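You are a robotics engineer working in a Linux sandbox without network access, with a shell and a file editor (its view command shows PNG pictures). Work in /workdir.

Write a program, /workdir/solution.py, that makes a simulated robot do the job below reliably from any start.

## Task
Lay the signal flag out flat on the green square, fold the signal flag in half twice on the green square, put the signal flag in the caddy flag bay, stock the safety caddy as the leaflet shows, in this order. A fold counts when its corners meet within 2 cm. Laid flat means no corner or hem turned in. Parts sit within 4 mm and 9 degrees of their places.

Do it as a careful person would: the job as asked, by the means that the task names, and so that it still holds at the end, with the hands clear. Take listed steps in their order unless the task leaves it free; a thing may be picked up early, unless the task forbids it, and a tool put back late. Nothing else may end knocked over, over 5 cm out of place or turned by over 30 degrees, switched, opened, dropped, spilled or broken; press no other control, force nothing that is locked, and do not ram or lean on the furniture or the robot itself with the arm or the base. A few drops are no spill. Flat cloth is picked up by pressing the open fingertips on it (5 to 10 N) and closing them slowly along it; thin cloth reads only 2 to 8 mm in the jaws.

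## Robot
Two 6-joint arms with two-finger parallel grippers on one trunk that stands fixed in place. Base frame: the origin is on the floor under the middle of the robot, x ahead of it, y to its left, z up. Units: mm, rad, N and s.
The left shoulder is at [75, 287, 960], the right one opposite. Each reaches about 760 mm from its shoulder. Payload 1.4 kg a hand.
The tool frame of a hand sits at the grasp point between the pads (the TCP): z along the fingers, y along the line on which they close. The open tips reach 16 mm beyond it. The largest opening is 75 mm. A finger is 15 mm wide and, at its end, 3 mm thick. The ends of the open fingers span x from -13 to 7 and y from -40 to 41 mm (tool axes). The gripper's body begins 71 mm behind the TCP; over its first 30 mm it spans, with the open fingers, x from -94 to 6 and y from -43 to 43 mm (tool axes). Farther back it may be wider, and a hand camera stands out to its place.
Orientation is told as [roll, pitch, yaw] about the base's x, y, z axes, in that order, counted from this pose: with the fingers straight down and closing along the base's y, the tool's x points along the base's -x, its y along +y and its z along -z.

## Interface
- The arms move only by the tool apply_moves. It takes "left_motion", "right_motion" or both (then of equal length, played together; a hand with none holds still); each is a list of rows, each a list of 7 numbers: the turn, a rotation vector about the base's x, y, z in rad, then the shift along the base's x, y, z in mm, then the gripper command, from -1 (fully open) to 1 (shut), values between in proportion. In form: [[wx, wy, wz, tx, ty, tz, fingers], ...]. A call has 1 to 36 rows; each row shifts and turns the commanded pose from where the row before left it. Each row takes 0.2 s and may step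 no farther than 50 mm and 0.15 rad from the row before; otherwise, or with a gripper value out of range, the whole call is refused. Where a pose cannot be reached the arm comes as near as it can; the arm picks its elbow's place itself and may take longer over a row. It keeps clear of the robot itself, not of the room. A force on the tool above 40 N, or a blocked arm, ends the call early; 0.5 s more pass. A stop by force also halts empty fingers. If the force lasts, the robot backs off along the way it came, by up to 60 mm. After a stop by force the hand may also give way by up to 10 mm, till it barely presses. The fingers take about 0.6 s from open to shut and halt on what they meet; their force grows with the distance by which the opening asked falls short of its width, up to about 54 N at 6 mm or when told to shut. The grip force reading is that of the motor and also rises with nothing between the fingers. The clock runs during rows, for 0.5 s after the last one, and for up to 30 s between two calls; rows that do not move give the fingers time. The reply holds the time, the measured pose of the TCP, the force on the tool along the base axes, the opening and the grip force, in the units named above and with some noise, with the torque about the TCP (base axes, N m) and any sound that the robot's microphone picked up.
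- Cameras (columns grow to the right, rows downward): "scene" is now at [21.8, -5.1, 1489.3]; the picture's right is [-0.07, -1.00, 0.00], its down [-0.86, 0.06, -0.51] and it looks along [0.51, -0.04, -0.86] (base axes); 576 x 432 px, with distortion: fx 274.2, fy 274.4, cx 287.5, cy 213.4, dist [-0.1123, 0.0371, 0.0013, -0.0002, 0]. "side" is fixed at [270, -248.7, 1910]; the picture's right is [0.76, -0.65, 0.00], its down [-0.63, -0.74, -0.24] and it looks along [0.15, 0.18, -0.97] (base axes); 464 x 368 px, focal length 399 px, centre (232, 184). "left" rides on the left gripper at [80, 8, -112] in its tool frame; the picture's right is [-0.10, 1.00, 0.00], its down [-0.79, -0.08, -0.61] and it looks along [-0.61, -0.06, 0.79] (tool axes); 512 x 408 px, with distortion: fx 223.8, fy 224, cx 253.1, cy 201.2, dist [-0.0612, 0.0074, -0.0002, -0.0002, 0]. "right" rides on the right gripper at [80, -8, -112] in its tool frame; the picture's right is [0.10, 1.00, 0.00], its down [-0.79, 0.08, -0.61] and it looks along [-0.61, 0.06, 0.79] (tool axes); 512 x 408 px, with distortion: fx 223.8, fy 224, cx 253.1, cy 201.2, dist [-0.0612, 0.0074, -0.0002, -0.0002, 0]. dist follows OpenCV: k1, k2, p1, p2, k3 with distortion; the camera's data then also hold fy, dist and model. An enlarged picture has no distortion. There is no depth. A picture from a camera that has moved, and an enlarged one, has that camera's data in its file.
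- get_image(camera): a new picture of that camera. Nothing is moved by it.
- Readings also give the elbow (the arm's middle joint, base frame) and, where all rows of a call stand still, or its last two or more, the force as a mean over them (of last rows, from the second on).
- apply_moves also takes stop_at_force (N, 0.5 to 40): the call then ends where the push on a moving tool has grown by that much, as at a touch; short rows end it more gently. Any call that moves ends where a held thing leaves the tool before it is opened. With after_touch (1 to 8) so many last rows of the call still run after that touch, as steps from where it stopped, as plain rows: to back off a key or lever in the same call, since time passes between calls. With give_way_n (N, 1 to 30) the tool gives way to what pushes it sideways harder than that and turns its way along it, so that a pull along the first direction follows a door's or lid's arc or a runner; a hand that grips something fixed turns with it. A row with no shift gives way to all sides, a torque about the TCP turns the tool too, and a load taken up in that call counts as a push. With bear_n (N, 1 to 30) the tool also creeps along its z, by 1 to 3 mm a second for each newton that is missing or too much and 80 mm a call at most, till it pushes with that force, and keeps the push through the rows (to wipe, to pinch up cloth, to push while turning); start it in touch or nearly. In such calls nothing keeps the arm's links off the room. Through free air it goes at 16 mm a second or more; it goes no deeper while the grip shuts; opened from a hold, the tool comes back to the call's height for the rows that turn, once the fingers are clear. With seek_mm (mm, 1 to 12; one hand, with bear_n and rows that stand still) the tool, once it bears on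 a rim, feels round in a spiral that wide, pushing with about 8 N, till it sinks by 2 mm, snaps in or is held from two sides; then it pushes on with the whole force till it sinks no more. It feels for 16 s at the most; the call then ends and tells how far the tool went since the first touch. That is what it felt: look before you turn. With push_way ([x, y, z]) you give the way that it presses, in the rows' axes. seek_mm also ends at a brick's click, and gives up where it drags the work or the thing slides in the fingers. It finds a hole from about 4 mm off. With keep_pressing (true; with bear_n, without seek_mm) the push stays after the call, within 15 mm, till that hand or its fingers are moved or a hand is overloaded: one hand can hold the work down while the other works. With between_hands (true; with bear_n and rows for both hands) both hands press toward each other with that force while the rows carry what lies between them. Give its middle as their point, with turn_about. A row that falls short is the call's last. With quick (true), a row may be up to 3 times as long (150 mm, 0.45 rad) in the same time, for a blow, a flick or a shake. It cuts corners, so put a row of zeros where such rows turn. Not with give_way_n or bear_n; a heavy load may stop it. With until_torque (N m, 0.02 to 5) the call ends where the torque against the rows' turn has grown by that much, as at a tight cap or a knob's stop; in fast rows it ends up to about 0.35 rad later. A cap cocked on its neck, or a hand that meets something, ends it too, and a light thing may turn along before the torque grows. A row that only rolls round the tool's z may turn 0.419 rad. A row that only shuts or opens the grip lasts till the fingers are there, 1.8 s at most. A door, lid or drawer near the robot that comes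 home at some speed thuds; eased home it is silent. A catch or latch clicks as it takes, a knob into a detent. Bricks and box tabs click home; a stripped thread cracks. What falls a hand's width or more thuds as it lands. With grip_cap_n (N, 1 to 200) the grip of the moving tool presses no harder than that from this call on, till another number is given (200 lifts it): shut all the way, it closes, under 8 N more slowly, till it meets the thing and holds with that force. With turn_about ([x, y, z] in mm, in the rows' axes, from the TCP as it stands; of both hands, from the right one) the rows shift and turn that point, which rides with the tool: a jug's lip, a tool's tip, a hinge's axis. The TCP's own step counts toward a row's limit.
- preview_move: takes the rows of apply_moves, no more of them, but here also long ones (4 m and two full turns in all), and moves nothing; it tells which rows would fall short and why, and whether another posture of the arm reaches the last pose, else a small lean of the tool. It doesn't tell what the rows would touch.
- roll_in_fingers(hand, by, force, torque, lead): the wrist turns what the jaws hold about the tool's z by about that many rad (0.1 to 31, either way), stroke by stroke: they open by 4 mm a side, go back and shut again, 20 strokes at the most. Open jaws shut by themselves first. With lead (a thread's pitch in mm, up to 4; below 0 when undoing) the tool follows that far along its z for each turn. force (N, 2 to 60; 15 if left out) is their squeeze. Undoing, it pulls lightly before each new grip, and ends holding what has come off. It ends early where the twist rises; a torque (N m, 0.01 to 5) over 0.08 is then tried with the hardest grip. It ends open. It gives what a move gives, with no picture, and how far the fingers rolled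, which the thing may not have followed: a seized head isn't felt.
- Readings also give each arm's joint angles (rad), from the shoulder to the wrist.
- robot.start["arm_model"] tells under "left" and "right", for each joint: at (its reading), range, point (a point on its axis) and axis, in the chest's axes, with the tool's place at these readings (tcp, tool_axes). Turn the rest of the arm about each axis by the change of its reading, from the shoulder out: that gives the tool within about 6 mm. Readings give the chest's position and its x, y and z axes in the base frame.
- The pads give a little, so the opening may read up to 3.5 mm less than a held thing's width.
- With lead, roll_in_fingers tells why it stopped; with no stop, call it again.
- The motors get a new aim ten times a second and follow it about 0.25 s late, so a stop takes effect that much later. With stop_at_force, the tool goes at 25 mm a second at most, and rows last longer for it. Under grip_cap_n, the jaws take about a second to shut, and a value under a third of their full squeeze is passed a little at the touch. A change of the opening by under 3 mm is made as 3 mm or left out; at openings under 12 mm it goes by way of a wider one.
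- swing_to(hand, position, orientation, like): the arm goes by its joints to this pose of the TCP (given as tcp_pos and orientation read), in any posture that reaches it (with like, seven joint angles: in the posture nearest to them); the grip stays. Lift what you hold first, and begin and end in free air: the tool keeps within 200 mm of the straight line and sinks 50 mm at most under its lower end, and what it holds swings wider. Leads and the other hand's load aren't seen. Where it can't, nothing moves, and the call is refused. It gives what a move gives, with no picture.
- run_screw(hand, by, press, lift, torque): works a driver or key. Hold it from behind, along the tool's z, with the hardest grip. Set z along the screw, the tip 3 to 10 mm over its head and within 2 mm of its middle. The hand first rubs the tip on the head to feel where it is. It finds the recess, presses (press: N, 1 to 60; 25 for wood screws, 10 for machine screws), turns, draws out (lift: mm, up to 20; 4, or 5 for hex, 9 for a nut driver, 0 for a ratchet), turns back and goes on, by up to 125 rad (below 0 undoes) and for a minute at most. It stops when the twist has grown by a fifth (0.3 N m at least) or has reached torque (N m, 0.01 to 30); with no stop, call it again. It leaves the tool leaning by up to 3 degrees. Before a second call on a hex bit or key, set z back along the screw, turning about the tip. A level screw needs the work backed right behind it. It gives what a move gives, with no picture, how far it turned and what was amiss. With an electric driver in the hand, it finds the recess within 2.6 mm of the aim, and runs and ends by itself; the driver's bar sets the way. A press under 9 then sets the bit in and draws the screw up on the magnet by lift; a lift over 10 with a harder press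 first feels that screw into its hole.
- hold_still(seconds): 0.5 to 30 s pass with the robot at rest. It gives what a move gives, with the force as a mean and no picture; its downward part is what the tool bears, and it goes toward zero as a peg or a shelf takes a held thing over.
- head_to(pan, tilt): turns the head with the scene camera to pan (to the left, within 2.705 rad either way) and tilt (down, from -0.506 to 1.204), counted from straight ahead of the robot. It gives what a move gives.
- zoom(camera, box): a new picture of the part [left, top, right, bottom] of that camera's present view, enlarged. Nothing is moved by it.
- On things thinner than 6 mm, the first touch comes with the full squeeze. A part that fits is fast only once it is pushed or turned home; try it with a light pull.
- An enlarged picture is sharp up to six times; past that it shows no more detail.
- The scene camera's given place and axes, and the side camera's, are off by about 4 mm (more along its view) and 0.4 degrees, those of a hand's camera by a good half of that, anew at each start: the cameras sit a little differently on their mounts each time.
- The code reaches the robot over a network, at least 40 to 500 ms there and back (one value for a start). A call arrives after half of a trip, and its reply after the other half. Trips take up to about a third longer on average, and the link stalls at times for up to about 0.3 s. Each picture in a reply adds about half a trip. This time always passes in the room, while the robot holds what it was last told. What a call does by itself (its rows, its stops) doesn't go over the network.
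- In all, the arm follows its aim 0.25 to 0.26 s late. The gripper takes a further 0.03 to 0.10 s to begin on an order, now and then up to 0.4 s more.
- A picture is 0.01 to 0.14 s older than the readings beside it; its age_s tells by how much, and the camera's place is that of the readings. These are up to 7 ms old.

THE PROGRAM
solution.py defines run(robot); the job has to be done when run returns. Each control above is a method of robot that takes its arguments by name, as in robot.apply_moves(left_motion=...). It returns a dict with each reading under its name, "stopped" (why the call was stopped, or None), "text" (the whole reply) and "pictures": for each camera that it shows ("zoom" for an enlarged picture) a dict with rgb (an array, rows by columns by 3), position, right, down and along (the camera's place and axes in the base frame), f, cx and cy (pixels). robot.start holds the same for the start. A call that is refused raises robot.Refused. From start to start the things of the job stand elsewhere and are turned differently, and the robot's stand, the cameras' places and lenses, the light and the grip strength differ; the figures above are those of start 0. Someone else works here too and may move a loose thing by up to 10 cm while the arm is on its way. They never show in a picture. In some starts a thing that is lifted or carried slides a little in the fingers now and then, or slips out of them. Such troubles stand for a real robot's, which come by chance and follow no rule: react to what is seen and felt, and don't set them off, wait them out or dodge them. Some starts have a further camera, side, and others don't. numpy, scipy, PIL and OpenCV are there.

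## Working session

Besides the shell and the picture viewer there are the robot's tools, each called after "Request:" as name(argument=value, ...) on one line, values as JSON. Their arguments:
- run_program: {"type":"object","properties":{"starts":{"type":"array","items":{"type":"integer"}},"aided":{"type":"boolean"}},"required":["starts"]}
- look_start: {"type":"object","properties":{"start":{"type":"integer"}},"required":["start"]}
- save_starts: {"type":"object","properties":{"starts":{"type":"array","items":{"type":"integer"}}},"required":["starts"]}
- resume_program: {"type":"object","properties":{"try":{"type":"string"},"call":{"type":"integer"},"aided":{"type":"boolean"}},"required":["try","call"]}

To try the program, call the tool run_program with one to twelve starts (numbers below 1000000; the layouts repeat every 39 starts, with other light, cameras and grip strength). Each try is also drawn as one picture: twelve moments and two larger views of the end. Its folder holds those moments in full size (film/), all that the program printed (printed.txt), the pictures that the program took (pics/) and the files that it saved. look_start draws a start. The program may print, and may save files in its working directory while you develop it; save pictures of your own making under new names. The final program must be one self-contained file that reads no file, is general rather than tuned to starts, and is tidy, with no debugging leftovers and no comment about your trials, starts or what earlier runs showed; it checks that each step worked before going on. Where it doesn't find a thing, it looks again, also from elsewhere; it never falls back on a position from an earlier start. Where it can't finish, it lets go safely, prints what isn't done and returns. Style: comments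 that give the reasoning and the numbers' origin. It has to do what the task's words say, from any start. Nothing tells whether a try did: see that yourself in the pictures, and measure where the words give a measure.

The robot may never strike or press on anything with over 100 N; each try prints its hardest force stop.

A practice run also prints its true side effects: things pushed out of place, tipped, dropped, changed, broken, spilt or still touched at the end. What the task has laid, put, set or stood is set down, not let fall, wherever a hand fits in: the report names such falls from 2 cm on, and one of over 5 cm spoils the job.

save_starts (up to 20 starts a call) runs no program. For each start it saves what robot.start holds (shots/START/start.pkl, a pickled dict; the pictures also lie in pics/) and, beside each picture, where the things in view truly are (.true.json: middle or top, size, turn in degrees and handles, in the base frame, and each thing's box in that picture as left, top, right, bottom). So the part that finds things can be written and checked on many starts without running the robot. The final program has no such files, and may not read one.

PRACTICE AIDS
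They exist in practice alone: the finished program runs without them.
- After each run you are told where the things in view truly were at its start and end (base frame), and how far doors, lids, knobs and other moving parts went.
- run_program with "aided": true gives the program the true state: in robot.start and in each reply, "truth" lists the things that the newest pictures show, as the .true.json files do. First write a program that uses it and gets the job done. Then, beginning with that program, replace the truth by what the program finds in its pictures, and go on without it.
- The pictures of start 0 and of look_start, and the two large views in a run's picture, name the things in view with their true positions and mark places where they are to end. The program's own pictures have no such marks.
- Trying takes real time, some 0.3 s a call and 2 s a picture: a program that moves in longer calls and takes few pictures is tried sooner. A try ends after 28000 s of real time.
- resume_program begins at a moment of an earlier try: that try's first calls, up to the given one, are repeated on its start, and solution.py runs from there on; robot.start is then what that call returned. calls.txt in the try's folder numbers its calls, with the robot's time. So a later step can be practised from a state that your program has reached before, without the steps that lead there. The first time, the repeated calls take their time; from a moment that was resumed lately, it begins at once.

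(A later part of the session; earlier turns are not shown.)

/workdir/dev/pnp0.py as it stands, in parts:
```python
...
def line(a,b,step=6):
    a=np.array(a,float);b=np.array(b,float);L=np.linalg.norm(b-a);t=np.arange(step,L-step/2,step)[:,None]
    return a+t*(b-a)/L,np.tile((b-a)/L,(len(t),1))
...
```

```bash
mkdir -p /workdir/src; cd /workdir; cat > src/00_head.py <<'E'
"""Flatten and fold the signal flag, stow it, and stock the safety caddy."""
import copy
import math

import cv2
import numpy as np
from scipy import ndimage
from scipy.optimize import least_squares
from scipy.spatial.transform import Rotation

# ---------------------------------------------------------------------------
# The things of the job. Lengths are in mm and were measured in enlarged
# pictures. Where the things stand is always found anew.
# ---------------------------------------------------------------------------
TABLE = 740.0                    # height of the bench top
SQUARE = (360.0, 440.0)          # green square: depth, width
# The caddy's own x points from the flag bay to the foam, its y to the left.
CADDY = (320.0, 234.0)
RIM, FOAM, FLOOR = 40.0, 34.0, 4.0   # heights over the bench
BAY_MIDDLE, BAY = (-63.0, 0.0), (184.0, 224.0)
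HOLES = {                        # x, y, radius; who goes where is the leaflet's "from above"
    "signal horn": (122.2, 80.0, 24.5),
    "flashlight": (122.2, 18.0, 18.5),
    "spare plug tube": (122.2, -36.1, 14.5),
    "shear pin tube": (122.2, -86.1, 12.5),
    "large bung": (63.2, 83.0, 21.5),
    "medium bung": (63.2, 24.0, 16.5),
    "small bung": (63.2, -26.1, 11.5),
    "patch tub": (63.2, -82.1, 20.0),
}
UP = np.array([0.0, 0.0, 1.0])


class Failed(Exception):
    """A step did not work and cannot be mended."""


E
cat > src/10_geometry.py <<'E'
# ---------------------------------------------------------------------------
# Geometry and cameras
# ---------------------------------------------------------------------------
def turn(vector):
    """Rotation matrix of a rotation vector."""
    return cv2.Rodrigues(np.asarray(vector, float))[0]


def turn_of(matrix):
    """Rotation vector of a rotation matrix."""
    return Rotation.from_matrix(matrix).as_rotvec()


def unit(v):
    v = np.asarray(v, float)
    return v / (np.linalg.norm(v, axis=-1, keepdims=True) + 1e-12)


def length(v):
    return float(np.linalg.norm(v))


def wrap(angle, period=2 * math.pi):
    return (angle + period / 2) % period - period / 2


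def heading(v):
    return math.atan2(v[1], v[0])


def toward(angle):
    return np.array([math.cos(angle), math.sin(angle)])


def at_height(xy, height):
    """The 3D point(s) at this height over the bench."""
    xy = np.asarray(xy, float)[..., :2]
    return np.concatenate([xy, np.full(xy.shape[:-1] + (1,), TABLE + height)], -1)


def placed(pose, xy):
    """Where points of a thing lie whose pose on the bench is (x, y, yaw)."""
    c, s = math.cos(pose[2]), math.sin(pose[2])
    return np.asarray(xy, float) @ np.array([[c, s], [-s, c]]) + pose[:2]


def local(pose, xy):
    """The inverse of placed()."""
    c, s = math.cos(pose[2]), math.sin(pose[2])
    return (np.asarray(xy, float)[..., :2] - pose[:2]) @ np.array([[c, -s], [s, c]])


def box_corners(size, margin=0.0):
    """Corners of a rectangle, anticlockwise from the far left one."""
    return np.array([[1, 1], [-1, 1], [-1, -1], [1, -1]]) * (np.array(size) / 2 + margin)


WOOD, ORANGE, GREEN, DARK, RED, YELLOW, PALE, BLUE = range(1, 9)


def colour_classes(rgb):
    """Class of each pixel. Hue (degrees) keeps the things apart in any light:
    red 1-8, orange 17-23, wood 30-41, yellow 44-56, green 84-146, blue about 218."""
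    smooth = cv2.GaussianBlur(rgb, (0, 0), 0.9).astype(np.float32) / 255
    hue, sat, val = cv2.split(cv2.cvtColor(smooth, cv2.COLOR_RGB2HSV))
    hue = np.where(hue > 330, hue - 360, hue)
    classes = np.zeros(hue.shape, np.uint8)
    classes[(sat < 0.32) & (val < 0.42)] = DARK
    classes[val < 0.13] = DARK
    classes[(sat < 0.3) & (val >= 0.42)] = PALE
    lit = val > 0.18
    classes[lit & (hue > 26) & (hue < 46) & (sat >= 0.32) & (sat < 0.7)] = WOOD
    classes[lit & (hue > 12) & (hue <= 26) & (sat > 0.55)] = ORANGE
    classes[lit & (hue <= 12) & (sat > 0.5)] = RED
    classes[lit & (hue > 36) & (hue < 64) & (sat > np.interp(hue, [40, 46], [0.7, 0.52]))] = YELLOW
    classes[(val > 0.22) & (hue > 68) & (hue < 175) & (sat > 0.12) & (classes != PALE)] = GREEN
    classes[(hue > 68) & (hue < 175) & (sat > 0.12) & (val >= 0.42) & (val < 0.78)] = GREEN
    classes[lit & (hue > 200) & (hue < 245) & (sat > 0.35)] = BLUE
    return classes


def sample(image, uv, smooth=True):
    """Values of an image at pixel positions of any shape; 0 outside it."""
    flat = np.clip(uv, -1e4, 1e4).reshape(-1, 2).astype(np.float32)
    count = len(flat)
    flat = np.vstack([flat, np.zeros((-count % 256 + 256, 2), np.float32)])  # remap wants a 2D block
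    out = cv2.remap(image, flat.reshape(-1, 256, 2), None,
                    cv2.INTER_LINEAR if smooth else cv2.INTER_NEAREST)
    return out.reshape(len(flat), -1)[:count].reshape(uv.shape[:-1] + image.shape[2:])


class View:
    """A picture with its camera: place p and axes R (columns right, down, along)."""

    def __init__(self, picture):
        self.rgb = np.ascontiguousarray(picture["rgb"])
        self.p = np.array(picture["position"], float)
        axes = np.array([picture["right"], picture["down"], picture["along"]], float).T
        self.R = Rotation.from_matrix(axes).as_matrix()
        self.f = np.array([picture["f"], picture.get("fy", picture["f"])], float)
        self.centre = np.array([picture["cx"], picture["cy"]], float)
        self.dist = np.array(picture.get("dist", np.zeros(5)), float)
        self.size = np.array(self.rgb.shape[1::-1])
        self.classes = colour_classes(self.rgb)
        self.smooth = cv2.GaussianBlur(self.rgb.astype(np.float32), (0, 0), 0.7)

    def at(self, p, R):
        """The same picture, taken to be from another pose."""
        view = copy.copy(self)
        view.p, view.R = p, R
        return view

    def nudged(self, step):
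        """The same picture, its camera turned by step[:3] and shifted by step[3:6]."""
        return self.at(self.p + step[3:6], turn(step[:3]) @ self.R)

    def project(self, points):
        q = (np.asarray(points, float) - self.p) @ self.R
        # Points far off the axis are kept out there: the lens model folds them back.
        depth = np.maximum(q[..., 2], 0.5 * np.hypot(q[..., 0], q[..., 1]) + 1e-6)
        x, y = q[..., 0] / depth, q[..., 1] / depth
        k1, k2, p1, p2, k3 = self.dist
        r = x * x + y * y
        k = 1 + r * (k1 + r * (k2 + r * k3))
        bent = np.stack([x * k + 2 * p1 * x * y + p2 * (r + 2 * x * x),
                         y * k + p1 * (r + 2 * y * y) + 2 * p2 * x * y], -1)
        return bent * self.f + self.centre

    def inside(self, uv, border=0):
        return np.all((uv >= border) & (uv <= self.size - 1 - border), -1)

    def hide(self, polygon):
        """Take a polygon (pixels) out of all measurements."""
        cv2.fillPoly(self.classes, [np.round(np.clip(polygon, -1e4, 1e4)).astype(np.int32)], 0)


class Plan:
    """A picture redrawn as a map of the level plane at some height; rows run along x."""

    def __init__(self, view, low, high, height, step):
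        self.low, self.step = np.array(low, float), step
        self.xy = np.stack(np.meshgrid(np.arange(low[0], high[0], step),
                                       np.arange(low[1], high[1], step), indexing="ij"), -1)
        uv = view.project(at_height(self.xy, height))
        self.rgb = sample(view.smooth, uv)
        self.classes = sample(view.classes, uv, smooth=False)

    def mask(self, *classes):
        return np.isin(self.classes, classes)

    def best_match(self, layers, yaws, reach):
        """The pose (x, y, yaw) and score at which a pattern fits best.
        Each layer is a mask with a function that weighs the pattern's own points."""
        ticks = np.arange(-round(reach / self.step), round(reach / self.step) + 1) * self.step
        grid = np.stack(np.meshgrid(ticks, ticks, indexing="ij"), -1)
        best = (None, -np.inf)
        for yaw in yaws:
            own = local(np.array([0, 0, yaw]), grid)
            score = sum(cv2.filter2D(mask.astype(np.float32), -1, weigh(own).astype(np.float32),
                                     borderType=cv2.BORDER_CONSTANT) for mask, weigh in layers)
            cell = np.unravel_index(score.argmax(), score.shape)
            if score[cell] * self.step ** 2 > best[1]:
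                best = (np.array([*self.xy[cell], yaw]), score[cell] * self.step ** 2)
        return best


def within(own, size, margin=0.0, middle=(0.0, 0.0)):
    """Which points lie in a rectangle."""
    return np.all(np.abs(own - middle) <= np.array(size) / 2 + margin, -1)


# ---------------------------------------------------------------------------
# Fitting outlines to pictures
# ---------------------------------------------------------------------------
class Outline:
    """Points on edges. Each has the edge's direction, the way out of the thing, and
    the colour classes to be met inside and outside (as bit sets)."""

    def __init__(self, points, along, out, inner, outer):
        self.points = np.asarray(points, float)
        self.along, self.out = (np.broadcast_to(v, self.points.shape) for v in (along, out))
        self.inner, self.outer = (
            np.full(len(points), sum(1 << c for c in classes)) for classes in (inner, outer))

    def __add__(self, other):
        both = copy.copy(self)
        for name, value in vars(self).items():
            setattr(both, name, np.concatenate([value, getattr(other, name)]))
        return both

    def __radd__(self, zero):
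        return self


def straight_edge(a, b, inner, outer, spacing=6.0):
    """A level edge from a to b with the thing on its left."""
    count = max(2, int(length(b - a) / spacing))
    share = (np.arange(1, count) / count)[:, None]
    along = unit(b - a)
    return Outline(a + share * (b - a), along, np.cross(along, UP), inner, outer)


def square_outline(pose):
    corners = at_height(placed(pose, box_corners(SQUARE)), 0)
    return sum(straight_edge(corners[i - 1], corners[i], [GREEN], [WOOD]) for i in range(4))


def caddy_outline(pose, eye):
    """The rims of the holes, and the caddy's outline as it shows from the eye."""
    angles = np.arange(32) * math.pi / 16
    out = np.c_[np.cos(angles), np.sin(angles), 0 * angles]
    edges = [Outline(at_height(placed(pose, hole[:2]), FOAM) + hole[2] * out, np.cross(UP, out),
                     out, [DARK, ORANGE], [DARK]) for hole in HOLES.values()]
    corners = placed(pose, box_corners(CADDY))
    for i in range(4):
        a, b = corners[i - 1], corners[i]
        # A wall that faces the eye ends at its foot, any other at its rim.
        faces_eye = np.dot([b[1] - a[1], a[0] - b[0]], eye[:2] - a) > 0
        height = 0 if faces_eye else RIM
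        edges.append(straight_edge(at_height(a, height), at_height(b, height), [ORANGE], [WOOD, GREEN]))
    return sum(edges)


def find_edges(view, outline, reach):
    """Look up to reach pixels across each outline point for the edge that it stands for.
    Gives which were found, where (pixels), and the edges' outward normals."""
    uv = view.project(outline.points)
    along = unit(view.project(outline.points + 0.5 * outline.along) - uv)
    normal = np.c_[along[:, 1], -along[:, 0]]
    outward = view.project(outline.points + 0.5 * outline.out) - uv
    normal *= np.where((normal * outward).sum(1) < 0, -1, 1)[:, None]
    offsets = np.arange(-reach - 4, reach + 4.01, 0.5)
    probes = uv[:, None] + normal[:, None] * offsets[:, None]
    profile = sum(sample(view.smooth, probes + k * along[:, None]) for k in (-1.5, 0, 1.5)) / 3
    slope = 2 * np.linalg.norm(ndimage.gaussian_filter1d(profile, 1.5, axis=1, order=1), axis=2)
    bits = 1 << sample(view.classes, probes, smooth=False).astype(int)
    # The colours are read 3 px (6 probes) to either side, clear of the blur.
    right_colours = ((np.roll(bits, 6, 1) & outline.inner[:, None] > 0)
                     & (np.roll(bits, -6, 1) & outline.outer[:, None] > 0))
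    peak = (slope > np.roll(slope, 1, 1)) & (slope >= np.roll(slope, -1, 1)) & (slope > 3.5)
    # Grain makes slopes of up to about 3 levels a pixel; from 12 on an edge is beyond doubt.
    merit = np.where(peak & right_colours & (np.abs(offsets) <= reach),
                     np.minimum(slope, 12) * np.exp(-(offsets / reach) ** 2), 0)
    best = np.clip(merit.argmax(1), 1, len(offsets) - 2)
    a, b, c = (slope[np.arange(len(uv)), best + k] for k in (-1, 0, 1))
    offset = offsets[best] + np.clip(0.25 * (a - c) / np.minimum(a - 2 * b + c, -1e-6), -0.5, 0.5)
    spot = uv + normal * offset[:, None]
    return (merit.max(1) > 0) & view.inside(spot, 4), spot, normal


class Fit:
    """Fits numbers x so that outlines meet the edges in their pictures.
    scene(x) gives a list of (view, outline); spread tells how far from start x may be."""

    PIXEL_NOISE = 0.6   # three times the scatter, as neighbouring points err alike

    def __init__(self, scene, start, spread, reaches=(12, 8, 5, 3, 2)):
        start, spread = np.array(start, float), np.array(spread, float)
        self.x = start
        for reach in reaches:
            edges = [find_edges(view, outline, reach) for view, outline in scene(self.x)]

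            def misses(x):
                return np.concatenate([
                    ((view.project(outline.points[found]) - spot[found]) * normal[found]).sum(1)
                    for (view, outline), (found, spot, normal) in zip(scene(x), edges)])

            for _ in range(3):   # Gauss-Newton; Cauchy weights shut out false edges
                self.miss = misses(self.x)
                slopes = np.array([(misses(self.x + step) - self.miss) * 1e3
                                   for step in np.diag(spread) * 1e-3]).reshape(len(start), -1).T
                weight = 1 / (1 + (self.miss / (0.25 * reach)) ** 2) / self.PIXEL_NOISE ** 2
                firmness = slopes.T @ (slopes * weight[:, None])
                pull = slopes.T @ (weight * self.miss) + (self.x - start) / spread
                self.x = self.x - spread * np.linalg.solve(firmness + np.eye(len(start)), pull)
        self.information = firmness / np.outer(spread, spread)
        self.doubt = spread * np.sqrt(np.diag(np.linalg.inv(firmness + np.eye(len(start)))))
        self.found = np.concatenate([found for found, _, _ in edges])
        self.agreeing = int((np.abs(self.miss) < 1.0).sum())


E
cat > src/20_arm.py <<'E'
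# ---------------------------------------------------------------------------
# The arms
# ---------------------------------------------------------------------------
# Links and joint ranges as robot.start["arm_model"] gives them. The angles used here are
# azimuth, shoulder, elbow, wrist pitch, wrist roll and spin, all 0 with the upper arm
# upright, the forearm level and the fingers straight down.
ARM_BASE = {"left": np.array([60.0, 300.0, 960.0]), "right": np.array([60.0, -300.0, 960.0])}
LINKS = np.array([[20.0, 0, 0], [0, 0, 264.0], [245.0, 0, 60.0], [0, 0, -74.0], [-44.0, 0, -166.3]])
JOINT_LOW = np.array([-2.5, -1.536, -1.33, -3.107, -1.536, -2.059])   # -1.33: elbow straight
JOINT_HIGH = np.array([2.5, 2.059, 1.483, -0.035, 1.536, 2.059])
FINGERS_DOWN = np.diag([-1.0, 1.0, -1.0])
FULL_GAP = 75.0
TIP = 16.0      # the fingertips reach this far beyond the TCP


def tool_axes(yaw, tilt=0.0, spin=0.0):
    """Fingers down, leaned forward by tilt along the heading yaw, and spun about their axis."""
    return turn([0, 0, yaw]) @ turn([0, -tilt, 0]) @ turn([0, 0, spin]) @ FINGERS_DOWN


def chain(side, q):
    """Places of shoulder, elbow, the two wrist joints and the TCP, and the tool's axes."""
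    turns = [[0, 0, q[0]], [0, q[1], 0], [0, q[2], 0], [0, q[3], 0]]
    p, R, points = ARM_BASE[side], np.eye(3), []
    for step, link in zip([*map(turn, turns), turn([q[4], 0, 0]) @ turn([0, 0, q[5]])], LINKS):
        R = R @ step
        p = p + R @ link
        points.append(p)
    return np.array(points), R @ FINGERS_DOWN


def joint_angles(side, p, R):
    """Elbow-up angles for a TCP pose; the elbow is left straight where it is out of reach."""
    wrist = p - R @ FINGERS_DOWN @ LINKS[4] - ARM_BASE[side]
    azimuth = heading(wrist)
    m = turn([0, 0, -azimuth]) @ R @ FINGERS_DOWN
    pitch, roll = math.atan2(m[0, 2], m[2, 2]), -math.asin(np.clip(m[1, 2], -1, 1))
    spin = math.atan2(m[1, 0], m[1, 1])
    out = math.hypot(*wrist[:2]) - LINKS[0, 0] - LINKS[3, 2] * math.sin(pitch)
    rise = wrist[2] - LINKS[3, 2] * math.cos(pitch)
    upper, fore, span = LINKS[1, 2], length(LINKS[2]), math.hypot(out, rise)
    at_shoulder = math.acos(np.clip((upper ** 2 + span ** 2 - fore ** 2) / (2 * upper * span), -1, 1))
    at_elbow = math.acos(np.clip((upper ** 2 + fore ** 2 - span ** 2) / (2 * upper * fore), -1, 1))
    shoulder = math.atan2(out, rise) - at_shoulder
    elbow = math.pi / 2 + math.atan2(LINKS[2, 2], LINKS[2, 0]) - at_elbow
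    return np.array([azimuth, shoulder, elbow, pitch - shoulder - elbow, roll, spin])


class Calibration:
    """How the true pose of a hand differs from its reading, learnt from its camera.

    The 21 numbers: zero errors of the six joints, sag of the three that bear weight, and a
    turn and shift each at the tool and at the arm's base."""

    SPREAD = np.r_[[0.015] * 3, [0.06] * 3, [0.002, 0.003, 0.012],
                   [0.015] * 3, [5.0] * 3, [0.006] * 3, [18.0] * 3]
    # Play in the joints: how well a pose repeats (rad, mm).
    PLAY = np.r_[[0.003] * 3, [0.8] * 3]

    def __init__(self, side):
        self.side, self.x, self.sightings = side, np.zeros(21), []

    def posture(self, p, R):
        """What the model needs of a reading: joint angles, levers of the weight, pose."""
        q = joint_angles(self.side, p, R)
        points, axes = chain(self.side, q)
        out = (points - points[0])[:, :2] @ toward(q[0]) / 100
        hand = 0.7 * out[3] + 0.3 * out[4]      # about where the hand's weight acts
        levers = np.array([1.1 * out[1] + 0.6 * out[2] + 1.5 * hand,
                           0.6 * (out[2] - out[1]) + 1.5 * (hand - out[1]), 1.5 * (hand - out[2])])
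        return q, levers, p - points[4], R @ axes.T

    def predict(self, x, posture):
        q, levers, rest_p, rest_R = posture
        points, R = chain(self.side, q + x[:6] + np.r_[0, x[6:9] * levers, 0, 0])
        p, R = points[4] + rest_p + R @ x[12:15], rest_R @ R @ turn(x[9:12])
        base, lean = ARM_BASE[self.side], turn(x[15:18])
        return base + lean @ (p - base) + x[18:], lean @ R

    def true(self, p, R):
        return self.predict(self.x, self.posture(p, R))

    def reading(self, p, R):
        """The reading at which the hand truly has this pose."""
        read_p, read_R = p, R
        for _ in range(4):
            got_p, got_R = self.true(read_p, read_R)
            read_p, read_R = read_p + p - got_p, R @ got_R.T @ read_R
        return read_p, read_R

    def learn(self, read, true, information):
        """Add a sighting: the reading, the true pose, and how firmly the picture fixed that
        pose (information matrix of a turn about the TCP and a shift)."""
        softened = information - information @ np.linalg.solve(
            information + np.diag(self.PLAY ** -2), information)
        values, vectors = np.linalg.eigh(softened)
        weights = (vectors * np.sqrt(np.maximum(values, 0))).T
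        self.sightings = self.sightings[-59:] + [(self.posture(*read), true, weights)]

        def misses(scaled):
            rows = [scaled]
            for posture, (true_p, true_R), weights in self.sightings:
                p, R = self.predict(scaled * self.SPREAD, posture)
                rows.append(weights @ np.r_[cv2.Rodrigues(R @ true_R.T)[0].ravel(), p - true_p])
            return np.concatenate(rows)

        self.x = self.SPREAD * least_squares(misses, self.x / self.SPREAD, loss="soft_l1",
                                             f_scale=2.5, max_nfev=6).x


class Arm:
    """One arm. Poses passed in and out are true poses; readings stay inside."""

    def __init__(self, robot, side):
        self.robot, self.side = robot, side
        self.calibration = Calibration(side)
        self.note(robot.start)
        self.aim = self.read            # the commanded pose, which rows go on from
        self.opening = self.gap
        camera = View(robot.start["pictures"][side])
        self.mount = self.read[1].T @ (camera.p - self.read[0]), self.read[1].T @ camera.R

    def note(self, reply):
        def value(name):
            return np.array(reply[f"{self.side}_{name}"], float)

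        axes = Rotation.from_euler("xyz", value("orientation")).as_matrix() @ FINGERS_DOWN
        self.read = value("tcp_pos"), axes
        self.gap, self.force = float(value("finger_gap")), value("wrist_force")
        self.torque = value("ft_torque")
        if f"{self.side}_mean force" in reply:
            self.force = value("mean force")

    @property
    def pose(self):
        return self.calibration.true(*self.read)

    @property
    def aimed(self):
        return self.calibration.true(*self.aim)

    def azimuth(self, p):
        return heading(p[:2] - ARM_BASE[self.side][:2])

    def slack(self, p, R):
        """How far (rad) the joints stay from their limits at a pose; not over 0 if out of reach."""
        q = joint_angles(self.side, *self.calibration.reading(p, R))
        room = np.minimum(q - JOINT_LOW, JOINT_HIGH - q)
        # A straightening elbow loses reach and stiffness long before its limit.
        return float(min(room.min(), 0.3 * (q[2] - JOINT_LOW[2])))

    def rows(self, poses, openings):
        """Rows that take the commanded pose through these readings."""
        rows = []
        for (p, R), opening in zip(poses, openings):
            fingers = float(np.clip(1 - 2 * opening / FULL_GAP, -1, 1))
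            rows.append([*map(float, turn_of(R @ self.aim[1].T)), *map(float, p - self.aim[0]), fingers])
            self.aim, self.opening = (p, R), opening
        return rows

    def readings_along(self, way, step):
        """Readings for each row of a way through true poses, at most step mm apart."""
        poses, (p0, R0) = [], self.aim
        for pose in way:
            p1, R1 = self.calibration.reading(*pose)
            twist = turn_of(R1 @ R0.T)
            # A row may turn 0.15 rad; slow moves turn more slowly too.
            count = max(1, math.ceil(length(p1 - p0) / step), math.ceil(length(twist) / min(0.14, step / 150)))
            poses += [(p0 + (p1 - p0) * k / count, turn(twist * k / count) @ R0) for k in range(1, count + 1)]
            p0, R0 = p1, R1
        return poses

    def play(self, poses, openings=None, **options):
        """Run through readings. Gives why the arm stopped early, or None."""
        openings = [self.opening] * len(poses) if openings is None else openings
        for first in range(0, len(poses), 36):
            rows = self.rows(poses[first:first + 36], openings[first:first + 36])
            reply = self.robot.apply_moves(**{f"{self.side}_motion": rows}, **options)
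            self.note(reply)
            if reply["stopped"]:
                # The command now lies about as far along the rows as the tool got.
                self.aim = min(poses[first:first + 36], key=lambda pose: length(pose[0] - self.read[0]))
                self.aim = self.read[0], self.aim[1]
                return reply["stopped"]
        return None

    def follow(self, way, step=40.0, opening=None, rest=0, **options):
        """Go through true poses, then stand still for some rows."""
        poses = self.readings_along(way, step)
        poses += poses[-1:] * rest
        opening = self.opening if opening is None else opening
        return self.play(poses, [opening] * len(poses), **options)

    def go(self, p, R, **options):
        return self.follow([(np.asarray(p, float), R)], **options)

    def shift(self, by, step=10.0, rest=0, **options):
        """Shift the command in a straight line."""
        count = max(1, math.ceil(length(by) / step))
        poses = [(self.aim[0] + np.asarray(by, float) * k / count, self.aim[1]) for k in range(1, count + 1)]
        return self.play(poses + poses[-1:] * rest, **options)

    def fingers(self, opening, rows=4, rest=2, **options):
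        openings = list(np.linspace(self.opening, opening, rows + 1)[1:]) + [opening] * rest
        return self.play([self.aim] * len(openings), openings, **options)

    def rest(self, seconds=0.5):
        self.note(self.robot.hold_still(seconds=seconds))

    def resume_from_reading(self):
        """In free air, after a call that moved the command by itself."""
        self.aim = self.read[0], self.aim[1]

    def settle(self, p, R, tolerance=1.5, tries=3):
        """Friction leaves the hand up to 4 mm from its command: steer that out."""
        goal_p, goal_R = self.calibration.reading(np.asarray(p, float), R)
        for _ in range(tries):
            off, twist = goal_p - self.read[0], turn_of(goal_R @ self.read[1].T)
            if length(off) < tolerance and length(twist) < 0.02:
                break
            off, twist = off * min(1, 15 / (length(off) + 1e-9)), np.clip(twist, -0.05, 0.05)
            self.play([(self.aim[0] + 0.8 * off, turn(0.6 * twist) @ self.aim[1])] * 3)

    def camera_pose(self, p, R):
        return p + R @ self.mount[0], R @ self.mount[1]

    def hand_pose(self, view):
        R = view.R @ self.mount[1].T
        return view.p - R @ self.mount[0], R


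E
cat > src/30_bench.py <<'E'
# ---------------------------------------------------------------------------
# The bench as the cameras show it
# ---------------------------------------------------------------------------
# What the gripper hides from its own camera at any opening, as (right, down) over depth.
GRIPPER_IN_VIEW = np.array([[-0.36, -0.2], [0.36, -0.2], [0.95, 0.35], [0.95, 1.2], [-0.95, 1.2], [-0.95, 0.35]])


class Bench:
    """Knows where the green square and the caddy are, and takes calibrated pictures."""

    def __init__(self, robot):
        self.robot = robot
        self.left, self.right = Arm(robot, "left"), Arm(robot, "right")
        self.head_error = np.zeros(6)
        self.square = self.caddy = self.head = None

    def park(self, arm):
        """Lift a hand and take it to the side, out of the head camera's view of the bench."""
        side = 1 if arm.side == "left" else -1
        p, R = arm.aimed
        spot = np.array([150.0, side * 600.0, TABLE + 240])
        lifted = np.array([p[0], p[1], max(p[2], TABLE + 200)])
        # An arc round the arm's base keeps it clear of its own shoulder.
        base = ARM_BASE[arm.side][:2]
        start, end = arm.azimuth(p), arm.azimuth(spot)
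        way = [(lifted, R)]
        for share in (0.4, 0.7, 1.0):
            azimuth = start + share * (end - start)
            out = (1 - share) * length(p[:2] - base) + share * length(spot[:2] - base)
            xy = at_height(base + out * toward(azimuth), 240)
            way.append((xy, tool_axes(azimuth, 0.25 + max(0, out - 400) / 450)))
        arm.follow(way, step=48)

    def overview(self):
        self.head = View(self.robot.get_image(camera="scene")["pictures"]["scene"])
        return self.head.nudged(self.head_error)

    def enlarge(self, camera, wide, points):
        """An enlarged picture of the part of a camera's wide view that holds the points."""
        uv = wide.project(np.reshape(points, (-1, 3)))
        half = np.minimum(np.maximum(np.ptp(uv, axis=0) / 2 + 4, 24), wide.size / 2)
        middle = np.clip((uv.min(0) + uv.max(0)) / 2, half, wide.size - half)
        box = [int(v) for v in (*(middle - half), *(middle + half))]
        return View(self.robot.zoom(camera=camera, box=box)["pictures"]["zoom"])

    def close_up(self, points):
        """An enlarged picture of these points from the head, its pose corrected."""
        return self.enlarge("scene", self.head.nudged(self.head_error), points).nudged(self.head_error)

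    @staticmethod
    def spot_square(view):
        plan = Plan(view, (100, -800), (900, 800), 0, 5.0)
        green, wood = plan.mask(GREEN), plan.mask(WOOD)
        pose, score = plan.best_match(
            [(green, lambda own: 2.0 * within(own, SQUARE) - within(own, SQUARE, 40)),
             (wood, lambda own: -1.0 * within(own, SQUARE))], np.radians(np.arange(-88, 92, 2)), 330)
        # The flag hides up to three quarters of it.
        return pose if score > 0.12 * np.prod(SQUARE) else None

    @staticmethod
    def spot_caddy(view):
        plan = Plan(view, (100, -800), (900, 800), FOAM, 5.0)
        foam_size, foam_middle = (122, 224), (95, 0)

        def rim(own):
            return within(own, CADDY, 2) & ~within(own, foam_size, 0, foam_middle)

        pose, score = plan.best_match(
            [(plan.mask(ORANGE), lambda own: 1.0 * rim(own)),
             (plan.mask(DARK), lambda own: 1.0 * within(own, foam_size, 0, foam_middle)),
             (plan.mask(WOOD, GREEN), lambda own: -1.0 * within(own, CADDY))],
            np.radians(np.arange(-180, 180, 3)), 210)
        return pose if score > 0.3 * np.prod(CADDY) else None

    def survey(self):
        """Find square and caddy. Their known sizes on the level bench also show how the head
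        camera sits on its mount (off by about 4 mm and 0.4 degrees)."""
        for pan, tilt in ((-0.12, 1.0), (0.25, 0.95), (-0.45, 0.95), (0.0, 0.75)):
            self.robot.head_to(pan=pan, tilt=tilt)
            self.left.rest()
            wide = self.overview()
            square, caddy = self.spot_square(wide), self.spot_caddy(wide)
            if square is None or caddy is None:
                continue
            of_square = self.close_up(at_height(placed(square, box_corners(SQUARE, 25)), 0))
            of_caddy = self.close_up(at_height(placed(caddy, box_corners(CADDY, 30)), 20))

            def scene(x):
                return [(of_square.nudged(x), square_outline(x[6:9])),
                        (of_caddy.nudged(x), caddy_outline(x[9:], wide.p))]

            fit = Fit(scene, np.r_[np.zeros(6), square, caddy],
                      np.r_[[0.007] * 3, [4.0] * 3, [30, 30, 0.1] * 2], reaches=(20, 14, 9, 5, 3, 2))
            if fit.agreeing > 300:
                self.head_error, self.square, self.caddy = fit.x[:6], fit.x[6:9], fit.x[9:]
                return
        raise Failed("the green square and the caddy were not found")

    def hand_view(self, arm, points=None):
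        """A picture from a hand, enlarged if points are given, posed by the calibration.
        Also gives the hand's reading at that moment."""
        if points is None:
            view = View(self.robot.get_image(camera=arm.side)["pictures"][arm.side])
        else:
            wide = View(self.robot.start["pictures"][arm.side]).at(*arm.camera_pose(*arm.pose))
            view = self.enlarge(arm.side, wide, points)
        read = arm.hand_pose(view)
        return view.at(*arm.camera_pose(*arm.calibration.true(*read))), read

    def rough_turn(self, view):
        """Before any calibration a hand is off by up to 7 degrees. Try turns of its camera
        until the colours on and round square and caddy fall into place."""
        grid = np.stack(np.meshgrid(np.arange(-240, 241, 12.0), np.arange(-240, 241, 12.0)), -1).reshape(-1, 2)
        patches = [(self.caddy, within(grid, BAY, -4, BAY_MIDDLE), FOAM, ORANGE),
                   (self.caddy, within(grid, (110, 215), 0, (95, 0)), FOAM, DARK),
                   (self.caddy, within(grid, (20, 234), 0, (180, 0)), RIM, WOOD),
                   (self.square, within(grid, SQUARE, -4) & ~within(grid, SQUARE, -30), 0, GREEN),
                   (self.square, within(grid, SQUARE, 30) & ~within(grid, SQUARE, 4), 0, WOOD)]
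        points = np.vstack([at_height(placed(pose, grid[part]), height) for pose, part, height, _ in patches])
        wanted = np.concatenate([np.full(part.sum(), colour) for _, part, _, colour in patches])

        def score(twist):
            seen = sample(view.classes, view.nudged(np.r_[twist, 0, 0, 0]).project(points), smooth=False)
            return (seen == wanted).sum() - 3 * ((seen != wanted) & np.isin(seen, (WOOD, ORANGE, GREEN))).sum()

        best = np.zeros(3)
        for spacing in np.radians([2.0, 0.7]):
            ticks = spacing * np.arange(-4, 5)
            best = max(best + np.stack(np.meshgrid(ticks, ticks, ticks), -1).reshape(-1, 3), key=score)
        return view.nudged(np.r_[best, 0, 0, 0])

    def sight(self, arm, rough=False):
        """Measure a hand's true pose against square and caddy and teach its calibration."""
        view, read = self.hand_view(arm)
        view.hide(GRIPPER_IN_VIEW * view.f + view.centre)
        if rough:
            view = self.rough_turn(view)
        outline = square_outline(self.square) + caddy_outline(self.caddy, view.p)
        tcp = arm.hand_pose(view)[0]

        def posed(x):
            return view.at(tcp + turn(x[:3]) @ (view.p - tcp) + x[3:], turn(x[:3]) @ view.R)

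        spread = np.r_[[0.04] * 3, [15.0] * 3] * (1 if rough else 0.4)
        fit = Fit(lambda x: [(posed(x), outline)], np.zeros(6), spread,
                  reaches=(14, 10, 7, 5, 3, 2) if rough else (8, 5, 3, 2))
        good = fit.agreeing > max(120 if rough else 50, 0.75 * fit.found.sum())
        LOG("sight", arm.side, tcp, fit.agreeing, fit.found.sum(), np.degrees(fit.x[:3]), fit.x[3:], fit.doubt[3:])
        if good:
            arm.calibration.learn(read, arm.hand_pose(posed(fit.x)), fit.information)
        return good

    def least_tilt(self, arm, p, spin=0.0, slack=0.12):
        """The most upright tool axes with which an arm reaches a point."""
        for tilt in np.radians(np.arange(0, 61, 5)):
            R = tool_axes(arm.azimuth(p), tilt, spin)
            if arm.slack(p, R) > slack:
                break
        return R

    def calibrate(self, arm, stations):
        """Sight the bench from stations (xy, height, spin) until the arm knows its errors."""
        for xy, height, spin in stations:
            p = at_height(xy, height)
            arm.go(p, self.least_tilt(arm, p, spin), step=48, rest=4)
            self.sight(arm, rough=len(arm.calibration.sightings) < 3)
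        if len(arm.calibration.sightings) < 3:
            raise Failed(f"the {arm.side} hand's camera could not make out the bench")


E
cat > dev/devhead.py <<'E'
import pickle, time, os
np.set_printoptions(precision=2,suppress=True,linewidth=190)
T0=time.time()
def LOG(*a): print('%4.0f'%(time.time()-T0),*[round(float(x),2) if isinstance(x,(float,np.floating)) else x for x in a],flush=True)
def truth(robot,name='signal flag'):
    r=robot.get_image(camera='scene')
    for t in r.get('truth',[]):
        if t['name']==name: return t
def save_state(b,name='state.pkl'):
    pickle.dump(dict(head_error=b.head_error,square=b.square,caddy=b.caddy,arms={a.side:(a.calibration.x,a.calibration.sightings,a.aim,a.opening,a.mount) for a in (b.left,b.right)}),open(name,'wb'))
E
cat > dev/e3.py <<'E'
def run(robot):
    b=Bench(robot); L,R=b.left,b.right
    b.park(L); b.park(R); b.survey()
    LOG(b.head_error[3:],np.degrees(b.head_error[:3]),b.square,b.caddy)
    G=lambda x,y:placed(b.square,(x,y)); C=lambda x,y:placed(b.caddy,(x,y))
    b.calibrate(L,[(G(-60,-100),230,0),(G(30,-220),200,0),(G(-150,-200),150,.6),(G(-150,130),160,-.7),(G(90,140),160,0),(G(60,-150),130,-.3),(G(-40,-330),150,0),(G(-100,0),220,0)])
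    LOG(L.calibration.x/L.calibration.SPREAD)
    b.park(L)
    b.calibrate(R,[(C(-60,-60),260,0),(C(40,-100),220,.6),(C(-100,0),160,-.6),(C(60,30),170,0),(C(-60,200),170,0),(C(-140,120),150,.5),(C(-120,-170),230,.9),(C(20,0),130,0)])
    LOG(R.calibration.x/R.calibration.SPREAD)
    b.park(R)
    save_state(b)
E
cat > tools/b.sh <<'E'
#!/bin/bash
# build a development solution: modules + the given experiment
cd /workdir; cat src/[0-8]*.py dev/devhead.py "$@" > solution.py; python3 -m py_compile solution.py
E
chmod +x tools/b.sh; tools/b.sh dev/e3.py
```

```text
(no output)
```

Request:
run_program(starts=[0,16])

```text
start 0: the program crashed; ended at 12 s after 7 calls; force stops 0; side effects: none; picture: runs/006_start0/film.png
truly, at the start (base frame, mm): signal flag middle [485.0, 176.0, 743.0], its own corners [[326.0, 320.0, 740.0], [334.0, 25.0, 740.0], [550.0, 239.0, 741.0], [629.0, 351.0, 740.0]], 74% lying open; green square top [485.0, 215.0, 740.0], turned -90.0 degrees; caddy flag bay top [437.0, -135.0, 744.0], turned -90.0 degrees; signal horn middle [485.0, -342.0, 804.0], turned 43.0 degrees; flashlight middle [572.0, -547.0, 797.0], turned 57.0 degrees; spare plug tube middle [487.0, -420.0, 790.0], turned -137.0 degrees; shear pin tube middle [365.0, -455.0, 775.0], turned -53.0 degrees; large bung middle [425.0, -474.0, 782.0], turned 18.0 degrees; medium bung middle [553.0, -440.0, 776.0], turned -125.0 degrees; small bung middle [420.0, -359.0, 770.0], turned -109.0 degrees; patch tub middle [360.0, -324.0, 778.0], turned -177.0 degrees; safety caddy middle [500.0, -135.0, 760.0], turned -90.0 degrees
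truly, at the end (base frame, mm): signal flag middle [485.0, 176.0, 743.0], its own corners [[326.0, 320.0, 740.0], [334.0, 25.0, 740.0], [550.0, 239.0, 741.0], [629.0, 351.0, 740.0]], 74% lying open; green square top [485.0, 215.0, 740.0], turned -90.0 degrees; caddy flag bay top [437.0, -135.0, 744.0], turned -90.0 degrees; signal horn middle [485.0, -342.0, 804.0], turned 43.0 degrees; flashlight middle [572.0, -547.0, 797.0], turned 57.0 degrees; spare plug tube middle [487.0, -420.0, 790.0], turned -137.0 degrees; shear pin tube middle [365.0, -455.0, 775.0], turned -53.0 degrees; large bung middle [425.0, -474.0, 782.0], turned 18.0 degrees; medium bung middle [553.0, -440.0, 776.0], turned -125.0 degrees; small bung middle [420.0, -359.0, 770.0], turned -109.0 degrees; patch tub middle [360.0, -324.0, 778.0], turned -177.0 degrees
Traceback (most recent call last):
  File "solution.py", line 732, in run
    b.park(L); b.park(R); b.survey()
                          ~~~~~~~~^^
  File "solution.py", line 641, in survey
    fit = Fit(scene, np.r_[np.zeros(6), square, caddy],
  File "solution.py", line 307, in __init__
    slopes = np.array([(misses(self.x + step) - self.miss) * 1e3
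                        ~~~~~~^^^^^^^^^^^^^^^
  File "solution.py", line 302, in misses
    ((view.project(outline.points[found]) - spot[found]) * normal[found]).sum(1)
                   ~~~~~~~~~~~~~~^^^^^^^
IndexError: boolean index did not match indexed array along axis 0; size of axis is 260 but size of corresponding boolean axis is 262

start 16: the program crashed; ended at 12 s after 7 calls; force stops 0; side effects: none; picture: runs/006_start16/film.png
truly, at the start (base frame, mm): signal flag middle [581.0, 240.0, 743.0], its own corners [[383.0, 321.0, 740.0], [491.0, 47.0, 740.0], [621.0, 322.0, 741.0], [658.0, 453.0, 740.0]], 74% lying open; green square top [535.0, 215.0, 740.0], turned -90.0 degrees; caddy flag bay top [487.0, -135.0, 744.0], turned -90.0 degrees; signal horn middle [667.0, -409.0, 804.0], turned -78.0 degrees; flashlight middle [495.0, -475.0, 797.0], turned -24.0 degrees; spare plug tube middle [556.0, -306.0, 790.0], turned 98.0 degrees; shear pin tube middle [406.0, -545.0, 775.0], turned -81.0 degrees; large bung middle [378.0, -322.0, 782.0], turned 68.0 degrees; medium bung middle [483.0, -350.0, 776.0], turned 81.0 degrees; small bung middle [439.0, -292.0, 770.0], turned 175.0 degrees; patch tub middle [599.0, -413.0, 778.0], turned 54.0 degrees
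truly, at the end (base frame, mm): signal flag middle [581.0, 240.0, 743.0], its own corners [[383.0, 321.0, 740.0], [491.0, 47.0, 740.0], [621.0, 322.0, 741.0], [658.0, 453.0, 740.0]], 74% lying open; green square top [535.0, 215.0, 740.0], turned -90.0 degrees; caddy flag bay top [487.0, -135.0, 744.0], turned -90.0 degrees; signal horn middle [667.0, -409.0, 804.0], turned -78.0 degrees; flashlight middle [495.0, -475.0, 797.0], turned -24.0 degrees; spare plug tube middle [556.0, -306.0, 790.0], turned 98.0 degrees; shear pin tube middle [406.0, -545.0, 775.0], turned -81.0 degrees; large bung middle [378.0, -322.0, 782.0], turned 68.0 degrees; medium bung middle [483.0, -350.0, 776.0], turned 81.0 degrees; small bung middle [439.0, -292.0, 770.0], turned 175.0 degrees; patch tub middle [599.0, -413.0, 778.0], turned 54.0 degrees
Traceback (most recent call last):
  File "solution.py", line 732, in run
    b.park(L); b.park(R); b.survey()
                          ~~~~~~~~^^
  File "solution.py", line 641, in survey
    fit = Fit(scene, np.r_[np.zeros(6), square, caddy],
  File "solution.py", line 307, in __init__
    slopes = np.array([(misses(self.x + step) - self.miss) * 1e3
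                        ~~~~~~^^^^^^^^^^^^^^^
  File "solution.py", line 302, in misses
    ((view.project(outline.points[found]) - spot[found]) * normal[found]).sum(1)
                   ~~~~~~~~~~~~~~^^^^^^^
IndexError: boolean index did not match indexed array along axis 0; size of axis is 260 but size of corresponding boolean axis is 262
```

```bash
cd /workdir; for d in $(ls -d runs/* | tail -2); do echo $d; cat $d/printed.txt | cut -c1-230; done
```

```text
runs/006_start0
Traceback (most recent call last):
  File "solution.py", line 732, in run
    b.park(L); b.park(R); b.survey()
                          ~~~~~~~~^^
  File "solution.py", line 641, in survey
    fit = Fit(scene, np.r_[np.zeros(6), square, caddy],
  File "solution.py", line 307, in __init__
    slopes = np.array([(misses(self.x + step) - self.miss) * 1e3
                        ~~~~~~^^^^^^^^^^^^^^^
  File "solution.py", line 302, in misses
    ((view.project(outline.points[found]) - spot[found]) * normal[found]).sum(1)
                   ~~~~~~~~~~~~~~^^^^^^^
IndexError: boolean index did not match indexed array along axis 0; size of axis is 260 but size of corresponding boolean axis is 262
runs/006_start16
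Traceback (most recent call last):
  File "solution.py", line 732, in run
    b.park(L); b.park(R); b.survey()
                          ~~~~~~~~^^
  File "solution.py", line 641, in survey
    fit = Fit(scene, np.r_[np.zeros(6), square, caddy],
  File "solution.py", line 307, in __init__
    slopes = np.array([(misses(self.x + step) - self.miss) * 1e3
                        ~~~~~~^^^^^^^^^^^^^^^
  File "solution.py", line 302, in misses
    ((view.project(outline.points[found]) - spot[found]) * normal[found]).sum(1)
                   ~~~~~~~~~~~~~~^^^^^^^
IndexError: boolean index did not match indexed array along axis 0; size of axis is 260 but size of corresponding boolean axis is 262
```

```bash
cd /workdir; python3 - <<'E'
import re
s=open('src/10_geometry.py').read()
s=s.replace('''def straight_edge(a, b, inner, outer, spacing=6.0):
    """A level edge from a to b with the thing on its left."""
    count = max(2, int(length(b - a) / spacing))
''','''def straight_edge(a, b, inner, outer, count=56):
    """A level edge from a to b with the thing on its left."""
''')
open('src/10_geometry.py','w').write(s)
E
tools/b.sh dev/e3.py
```

```text
(no output)
```

Request:
run_program(starts=[0,16])

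```text
start 0: the program ran to its end; ended at 75 s after 41 calls; force stops 0; side effects: none; picture: runs/007_start0/film.png
truly, at the start (base frame, mm): signal flag middle [485.0, 176.0, 743.0], its own corners [[326.0, 320.0, 740.0], [334.0, 25.0, 740.0], [550.0, 239.0, 741.0], [629.0, 351.0, 740.0]], 74% lying open; green square top [485.0, 215.0, 740.0], turned -90.0 degrees; caddy flag bay top [437.0, -135.0, 744.0], turned -90.0 degrees; signal horn middle [485.0, -342.0, 804.0], turned 43.0 degrees; flashlight middle [572.0, -547.0, 797.0], turned 57.0 degrees; spare plug tube middle [487.0, -420.0, 790.0], turned -137.0 degrees; shear pin tube middle [365.0, -455.0, 775.0], turned -53.0 degrees; large bung middle [425.0, -474.0, 782.0], turned 18.0 degrees; medium bung middle [553.0, -440.0, 776.0], turned -125.0 degrees; small bung middle [420.0, -359.0, 770.0], turned -109.0 degrees; patch tub middle [360.0, -324.0, 778.0], turned -177.0 degrees; safety caddy middle [500.0, -135.0, 760.0], turned -90.0 degrees
truly, at the end (base frame, mm): signal flag middle [485.0, 176.0, 743.0], its own corners [[326.0, 320.0, 740.0], [334.0, 25.0, 740.0], [550.0, 239.0, 741.0], [629.0, 351.0, 740.0]], 74% lying open; green square top [485.0, 215.0, 740.0], turned -90.0 degrees; caddy flag bay top [437.0, -135.0, 744.0], turned -90.0 degrees; signal horn middle [485.0, -342.0, 804.0], turned 43.0 degrees; flashlight middle [572.0, -547.0, 797.0], turned 57.0 degrees; spare plug tube middle [487.0, -420.0, 790.0], turned -137.0 degrees; shear pin tube middle [365.0, -455.0, 775.0], turned -53.0 degrees; large bung middle [425.0, -474.0, 782.0], turned 18.0 degrees; medium bung middle [553.0, -440.0, 776.0], turned -125.0 degrees; small bung middle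 [420.0, -359.0, 770.0], turned -109.0 degrees; patch tub middle [360.0, -324.0, 778.0], turned -177.0 degrees
  10 [ 0.19  0.37 -3.57] [-0.54  0.03  0.02] [478.25 217.3    0.01] [ 496.24 -132.99    0.01]
  13 sight left [426.81 106.6  979.39] 163 165 [ 0.93 -1.94 -0.12] [-10.8    2.6   -5.02] [1.06 0.4  0.59]
  16 sight left [506.05  -3.78 941.26] 302 319 [ 1.02 -1.18  0.94] [-3.96  3.   -3.69] [0.59 0.32 0.38]
  18 sight left [333.19  18.26 888.91] 127 127 [ 0.63  0.52 -2.71] [-4.18 -3.01 -4.48] [0.95 0.54 1.98]
  20 sight left [327.25 345.39 899.3 ] 97 97 [ 0.01 -0.09  0.13] [-3.41 -4.38 -2.11] [1.33 2.33 2.95]
  23 sight left [563.6  356.27 902.25] 70 70 [ 0.23 -0.13 -0.01] [ 0.07 -1.32 -0.45] [4.39 2.26 4.43]
  25 sight left [541.22  66.45 871.23] 115 121 [-0.25  0.2  -0.49] [ 0.26 -0.67 -2.03] [3.5  0.88 2.11]
  28 sight left [ 441.33 -111.24  890.84] 293 315 [ 0.37 -0.34  0.13] [ 2.06 -3.7  -0.95] [0.25 0.29 0.2 ]
  30 sight left [378.71 216.26 958.87] 180 186 [-0.4  -0.25  0.13] [-0.51  1.08 -1.07] [0.42 0.43 0.24]
  30 [ 0.85 -0.61 -0.25 -1.15 -0.53 -0.07  0.41 -0.35  0.87 -0.28 -0.83  0.04 -0.06 -0.18  0.72 -0.38 -1.02  0.33 -1.51  0.17 -0.09]
  36 sight right [ 433.74 -201.11  996.21] 168 174 [-1.19 -1.85  0.86] [-0.88  9.75  3.29] [0.5  0.26 0.35]
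  39 sight right [ 535.   -231.83  963.37] 193 209 [ 0.09 -0.1  -1.67] [ 2.56 -0.85  0.47] [0.94 0.24 0.44]
  41 sight right [ 402.29 -139.37  904.72] 95 110 [ 2.2   2.64 -2.38] [-5.59  2.35 -4.53] [0.62 0.49 0.25]
  44 sight right [ 554.16 -101.91  907.84] 328 386 [-0.06 -0.44 -0.61] [0.48 0.66 0.01] [0.25 0.11 0.13]
  46 sight right [436.06  67.42 912.44] 226 249 [-0.4  -0.11  0.03] [-1.09 -2.54 -0.98] [0.37 0.24 0.21]
  48 sight right [355.97 -12.71 888.39] 172 178 [-0.48  0.12 -0.32] [ 1.94 -1.72 -1.36] [0.26 0.48 0.54]
  51 sight right [ 380.34 -303.38  970.07] 38 38 [ 0.01 -0.19 -0.22] [0.27 0.01 0.01] [3.1  3.58 5.77]
  53 sight right [ 517.34 -129.78  870.76] 167 177 [0.13 0.27 0.29] [-0.29  0.36  0.11] [0.3  0.12 0.17]
  53 [ 1.25 -0.03  0.22  0.74 -0.72 -1.12  0.13  0.06  0.3  -0.16 -0.03  0.19  0.11  0.51 -0.07 -0.48 -1.86  0.45  0.47 -0.07 -0.3 ]

start 16: the program ran to its end; ended at 69 s after 41 calls; force stops 0; side effects: none; picture: runs/007_start16/film.png
truly, at the start (base frame, mm): signal flag middle [581.0, 240.0, 743.0], its own corners [[383.0, 321.0, 740.0], [491.0, 47.0, 740.0], [621.0, 322.0, 741.0], [658.0, 453.0, 740.0]], 74% lying open; green square top [535.0, 215.0, 740.0], turned -90.0 degrees; caddy flag bay top [487.0, -135.0, 744.0], turned -90.0 degrees; signal horn middle [667.0, -409.0, 804.0], turned -78.0 degrees; flashlight middle [495.0, -475.0, 797.0], turned -24.0 degrees; spare plug tube middle [556.0, -306.0, 790.0], turned 98.0 degrees; shear pin tube middle [406.0, -545.0, 775.0], turned -81.0 degrees; large bung middle [378.0, -322.0, 782.0], turned 68.0 degrees; medium bung middle [483.0, -350.0, 776.0], turned 81.0 degrees; small bung middle [439.0, -292.0, 770.0], turned 175.0 degrees; patch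 tub middle [599.0, -413.0, 778.0], turned 54.0 degrees
truly, at the end (base frame, mm): signal flag middle [581.0, 240.0, 743.0], its own corners [[383.0, 321.0, 740.0], [491.0, 47.0, 740.0], [621.0, 322.0, 741.0], [658.0, 453.0, 740.0]], 74% lying open; green square top [535.0, 215.0, 740.0], turned -90.0 degrees; caddy flag bay top [487.0, -135.0, 744.0], turned -90.0 degrees; signal horn middle [667.0, -409.0, 804.0], turned -78.0 degrees; flashlight middle [495.0, -475.0, 797.0], turned -24.0 degrees; spare plug tube middle [556.0, -306.0, 790.0], turned 98.0 degrees; shear pin tube middle [406.0, -545.0, 775.0], turned -81.0 degrees; large bung middle [378.0, -322.0, 782.0], turned 68.0 degrees; medium bung middle [483.0, -350.0, 776.0], turned 81.0 degrees; small bung middle [439.0, -292.0, 770.0], turned 175.0 degrees; patch tub middle [599.0, -413.0, 778.0], turned 54.0 degrees
   9 [-0.37 -0.02  2.6 ] [ 0.1  -0.26 -0.01] [536.97 215.69   0.01] [ 554.02 -134.64    0.01]
  12 sight left [484.7  110.88 975.52] 184 188 [ 1.63  0.43 -0.67] [-2.57 -0.46 -0.5 ] [0.82 0.33 0.41]
  14 sight left [565.64  -6.42 938.31] 360 376 [ 1.26 -1.43  1.05] [-1.01  3.12 -2.18] [0.53 0.31 0.39]
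  16 sight left [394.27  16.48 891.77] 126 130 [ 2.    1.25 -2.55] [-4.22  1.45 -7.5 ] [0.7  0.37 1.25]
  19 sight left [385.51 344.2  899.25] 96 96 [ 0.15 -0.09  0.16] [ 1.11  0.22 -2.55] [1.32 1.22 2.19]
  21 sight left [623.34 356.4  902.44] 35 35 [-0.23 -0.09 -0.27] [ 1.36 -4.95 -0.67] [4.59 2.9  4.34]
  23 sight left [596.5   61.03 873.74] 159 166 [-0.08  0.21 -0.39] [-0.07 -1.28 -0.16] [0.82 0.28 0.39]
  26 sight left [ 496.33 -109.95  889.21] 306 333 [ 0.35 -0.6  -0.08] [-1.08 -1.85 -2.88] [0.23 0.29 0.2 ]
  28 sight left [436.01 215.58 956.25] 168 177 [-0.46  0.23  0.19] [-0.14  1.18 -0.83] [0.48 0.45 0.21]
  28 [ 0.1   0.08 -0.68 -0.86  0.57 -0.49  0.62 -0.03  0.49  0.78 -0.28  0.07 -1.08  0.39 -0.35 -0.22 -1.93  0.04 -1.09 -0.28 -0.04]
  34 sight right [ 502.52 -196.83 1004.72] 265 276 [ 0.09 -0.13 -0.25] [-2.26  1.45 -1.09] [0.83 0.29 0.35]
  37 sight right [ 591.45 -233.21  959.33] 266 298 [ 0.11 -1.6   0.29] [1.78 1.1  1.87] [0.61 0.2  0.38]
  39 sight right [ 457.53 -138.44  898.71] 84 95 [ 0.79  0.14 -0.93] [-2.95  3.36 -2.66] [0.68 0.83 0.24]
  42 sight right [ 613.97 -106.4   908.35] 273 350 [ 0.46 -0.36  0.15] [-0.99  1.   -0.57] [0.26 0.19 0.16]
  44 sight right [496.38  70.71 910.69] 211 230 [-0.27 -0.13  0.1 ] [-1.08 -1.07 -0.81] [0.33 0.25 0.22]
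  46 sight right [415.38 -12.13 888.91] 180 210 [-0.69  0.43 -0.95] [ 1.89  0.71 -0.44] [0.37 0.49 0.6 ]
  48 sight right [ 437.5  -304.39  969.18] 45 45 [-0.13  0.02  0.02] [-0.18 -1.27 -0.45] [2.96 3.6  5.75]
  50 sight right [ 573.05 -131.44  873.84] 212 240 [0.17 0.08 0.2 ] [ 0.68 -0.22  0.38] [0.25 0.21 0.12]
  50 [ 0.33  0.16 -0.38 -0.37  0.25 -0.62  0.46 -0.26  0.02 -0.67 -0.25  0.2  -0.23 -0.36 -0.91 -0.78 -1.53  0.13 -0.27 -0.23 -0.18]
```

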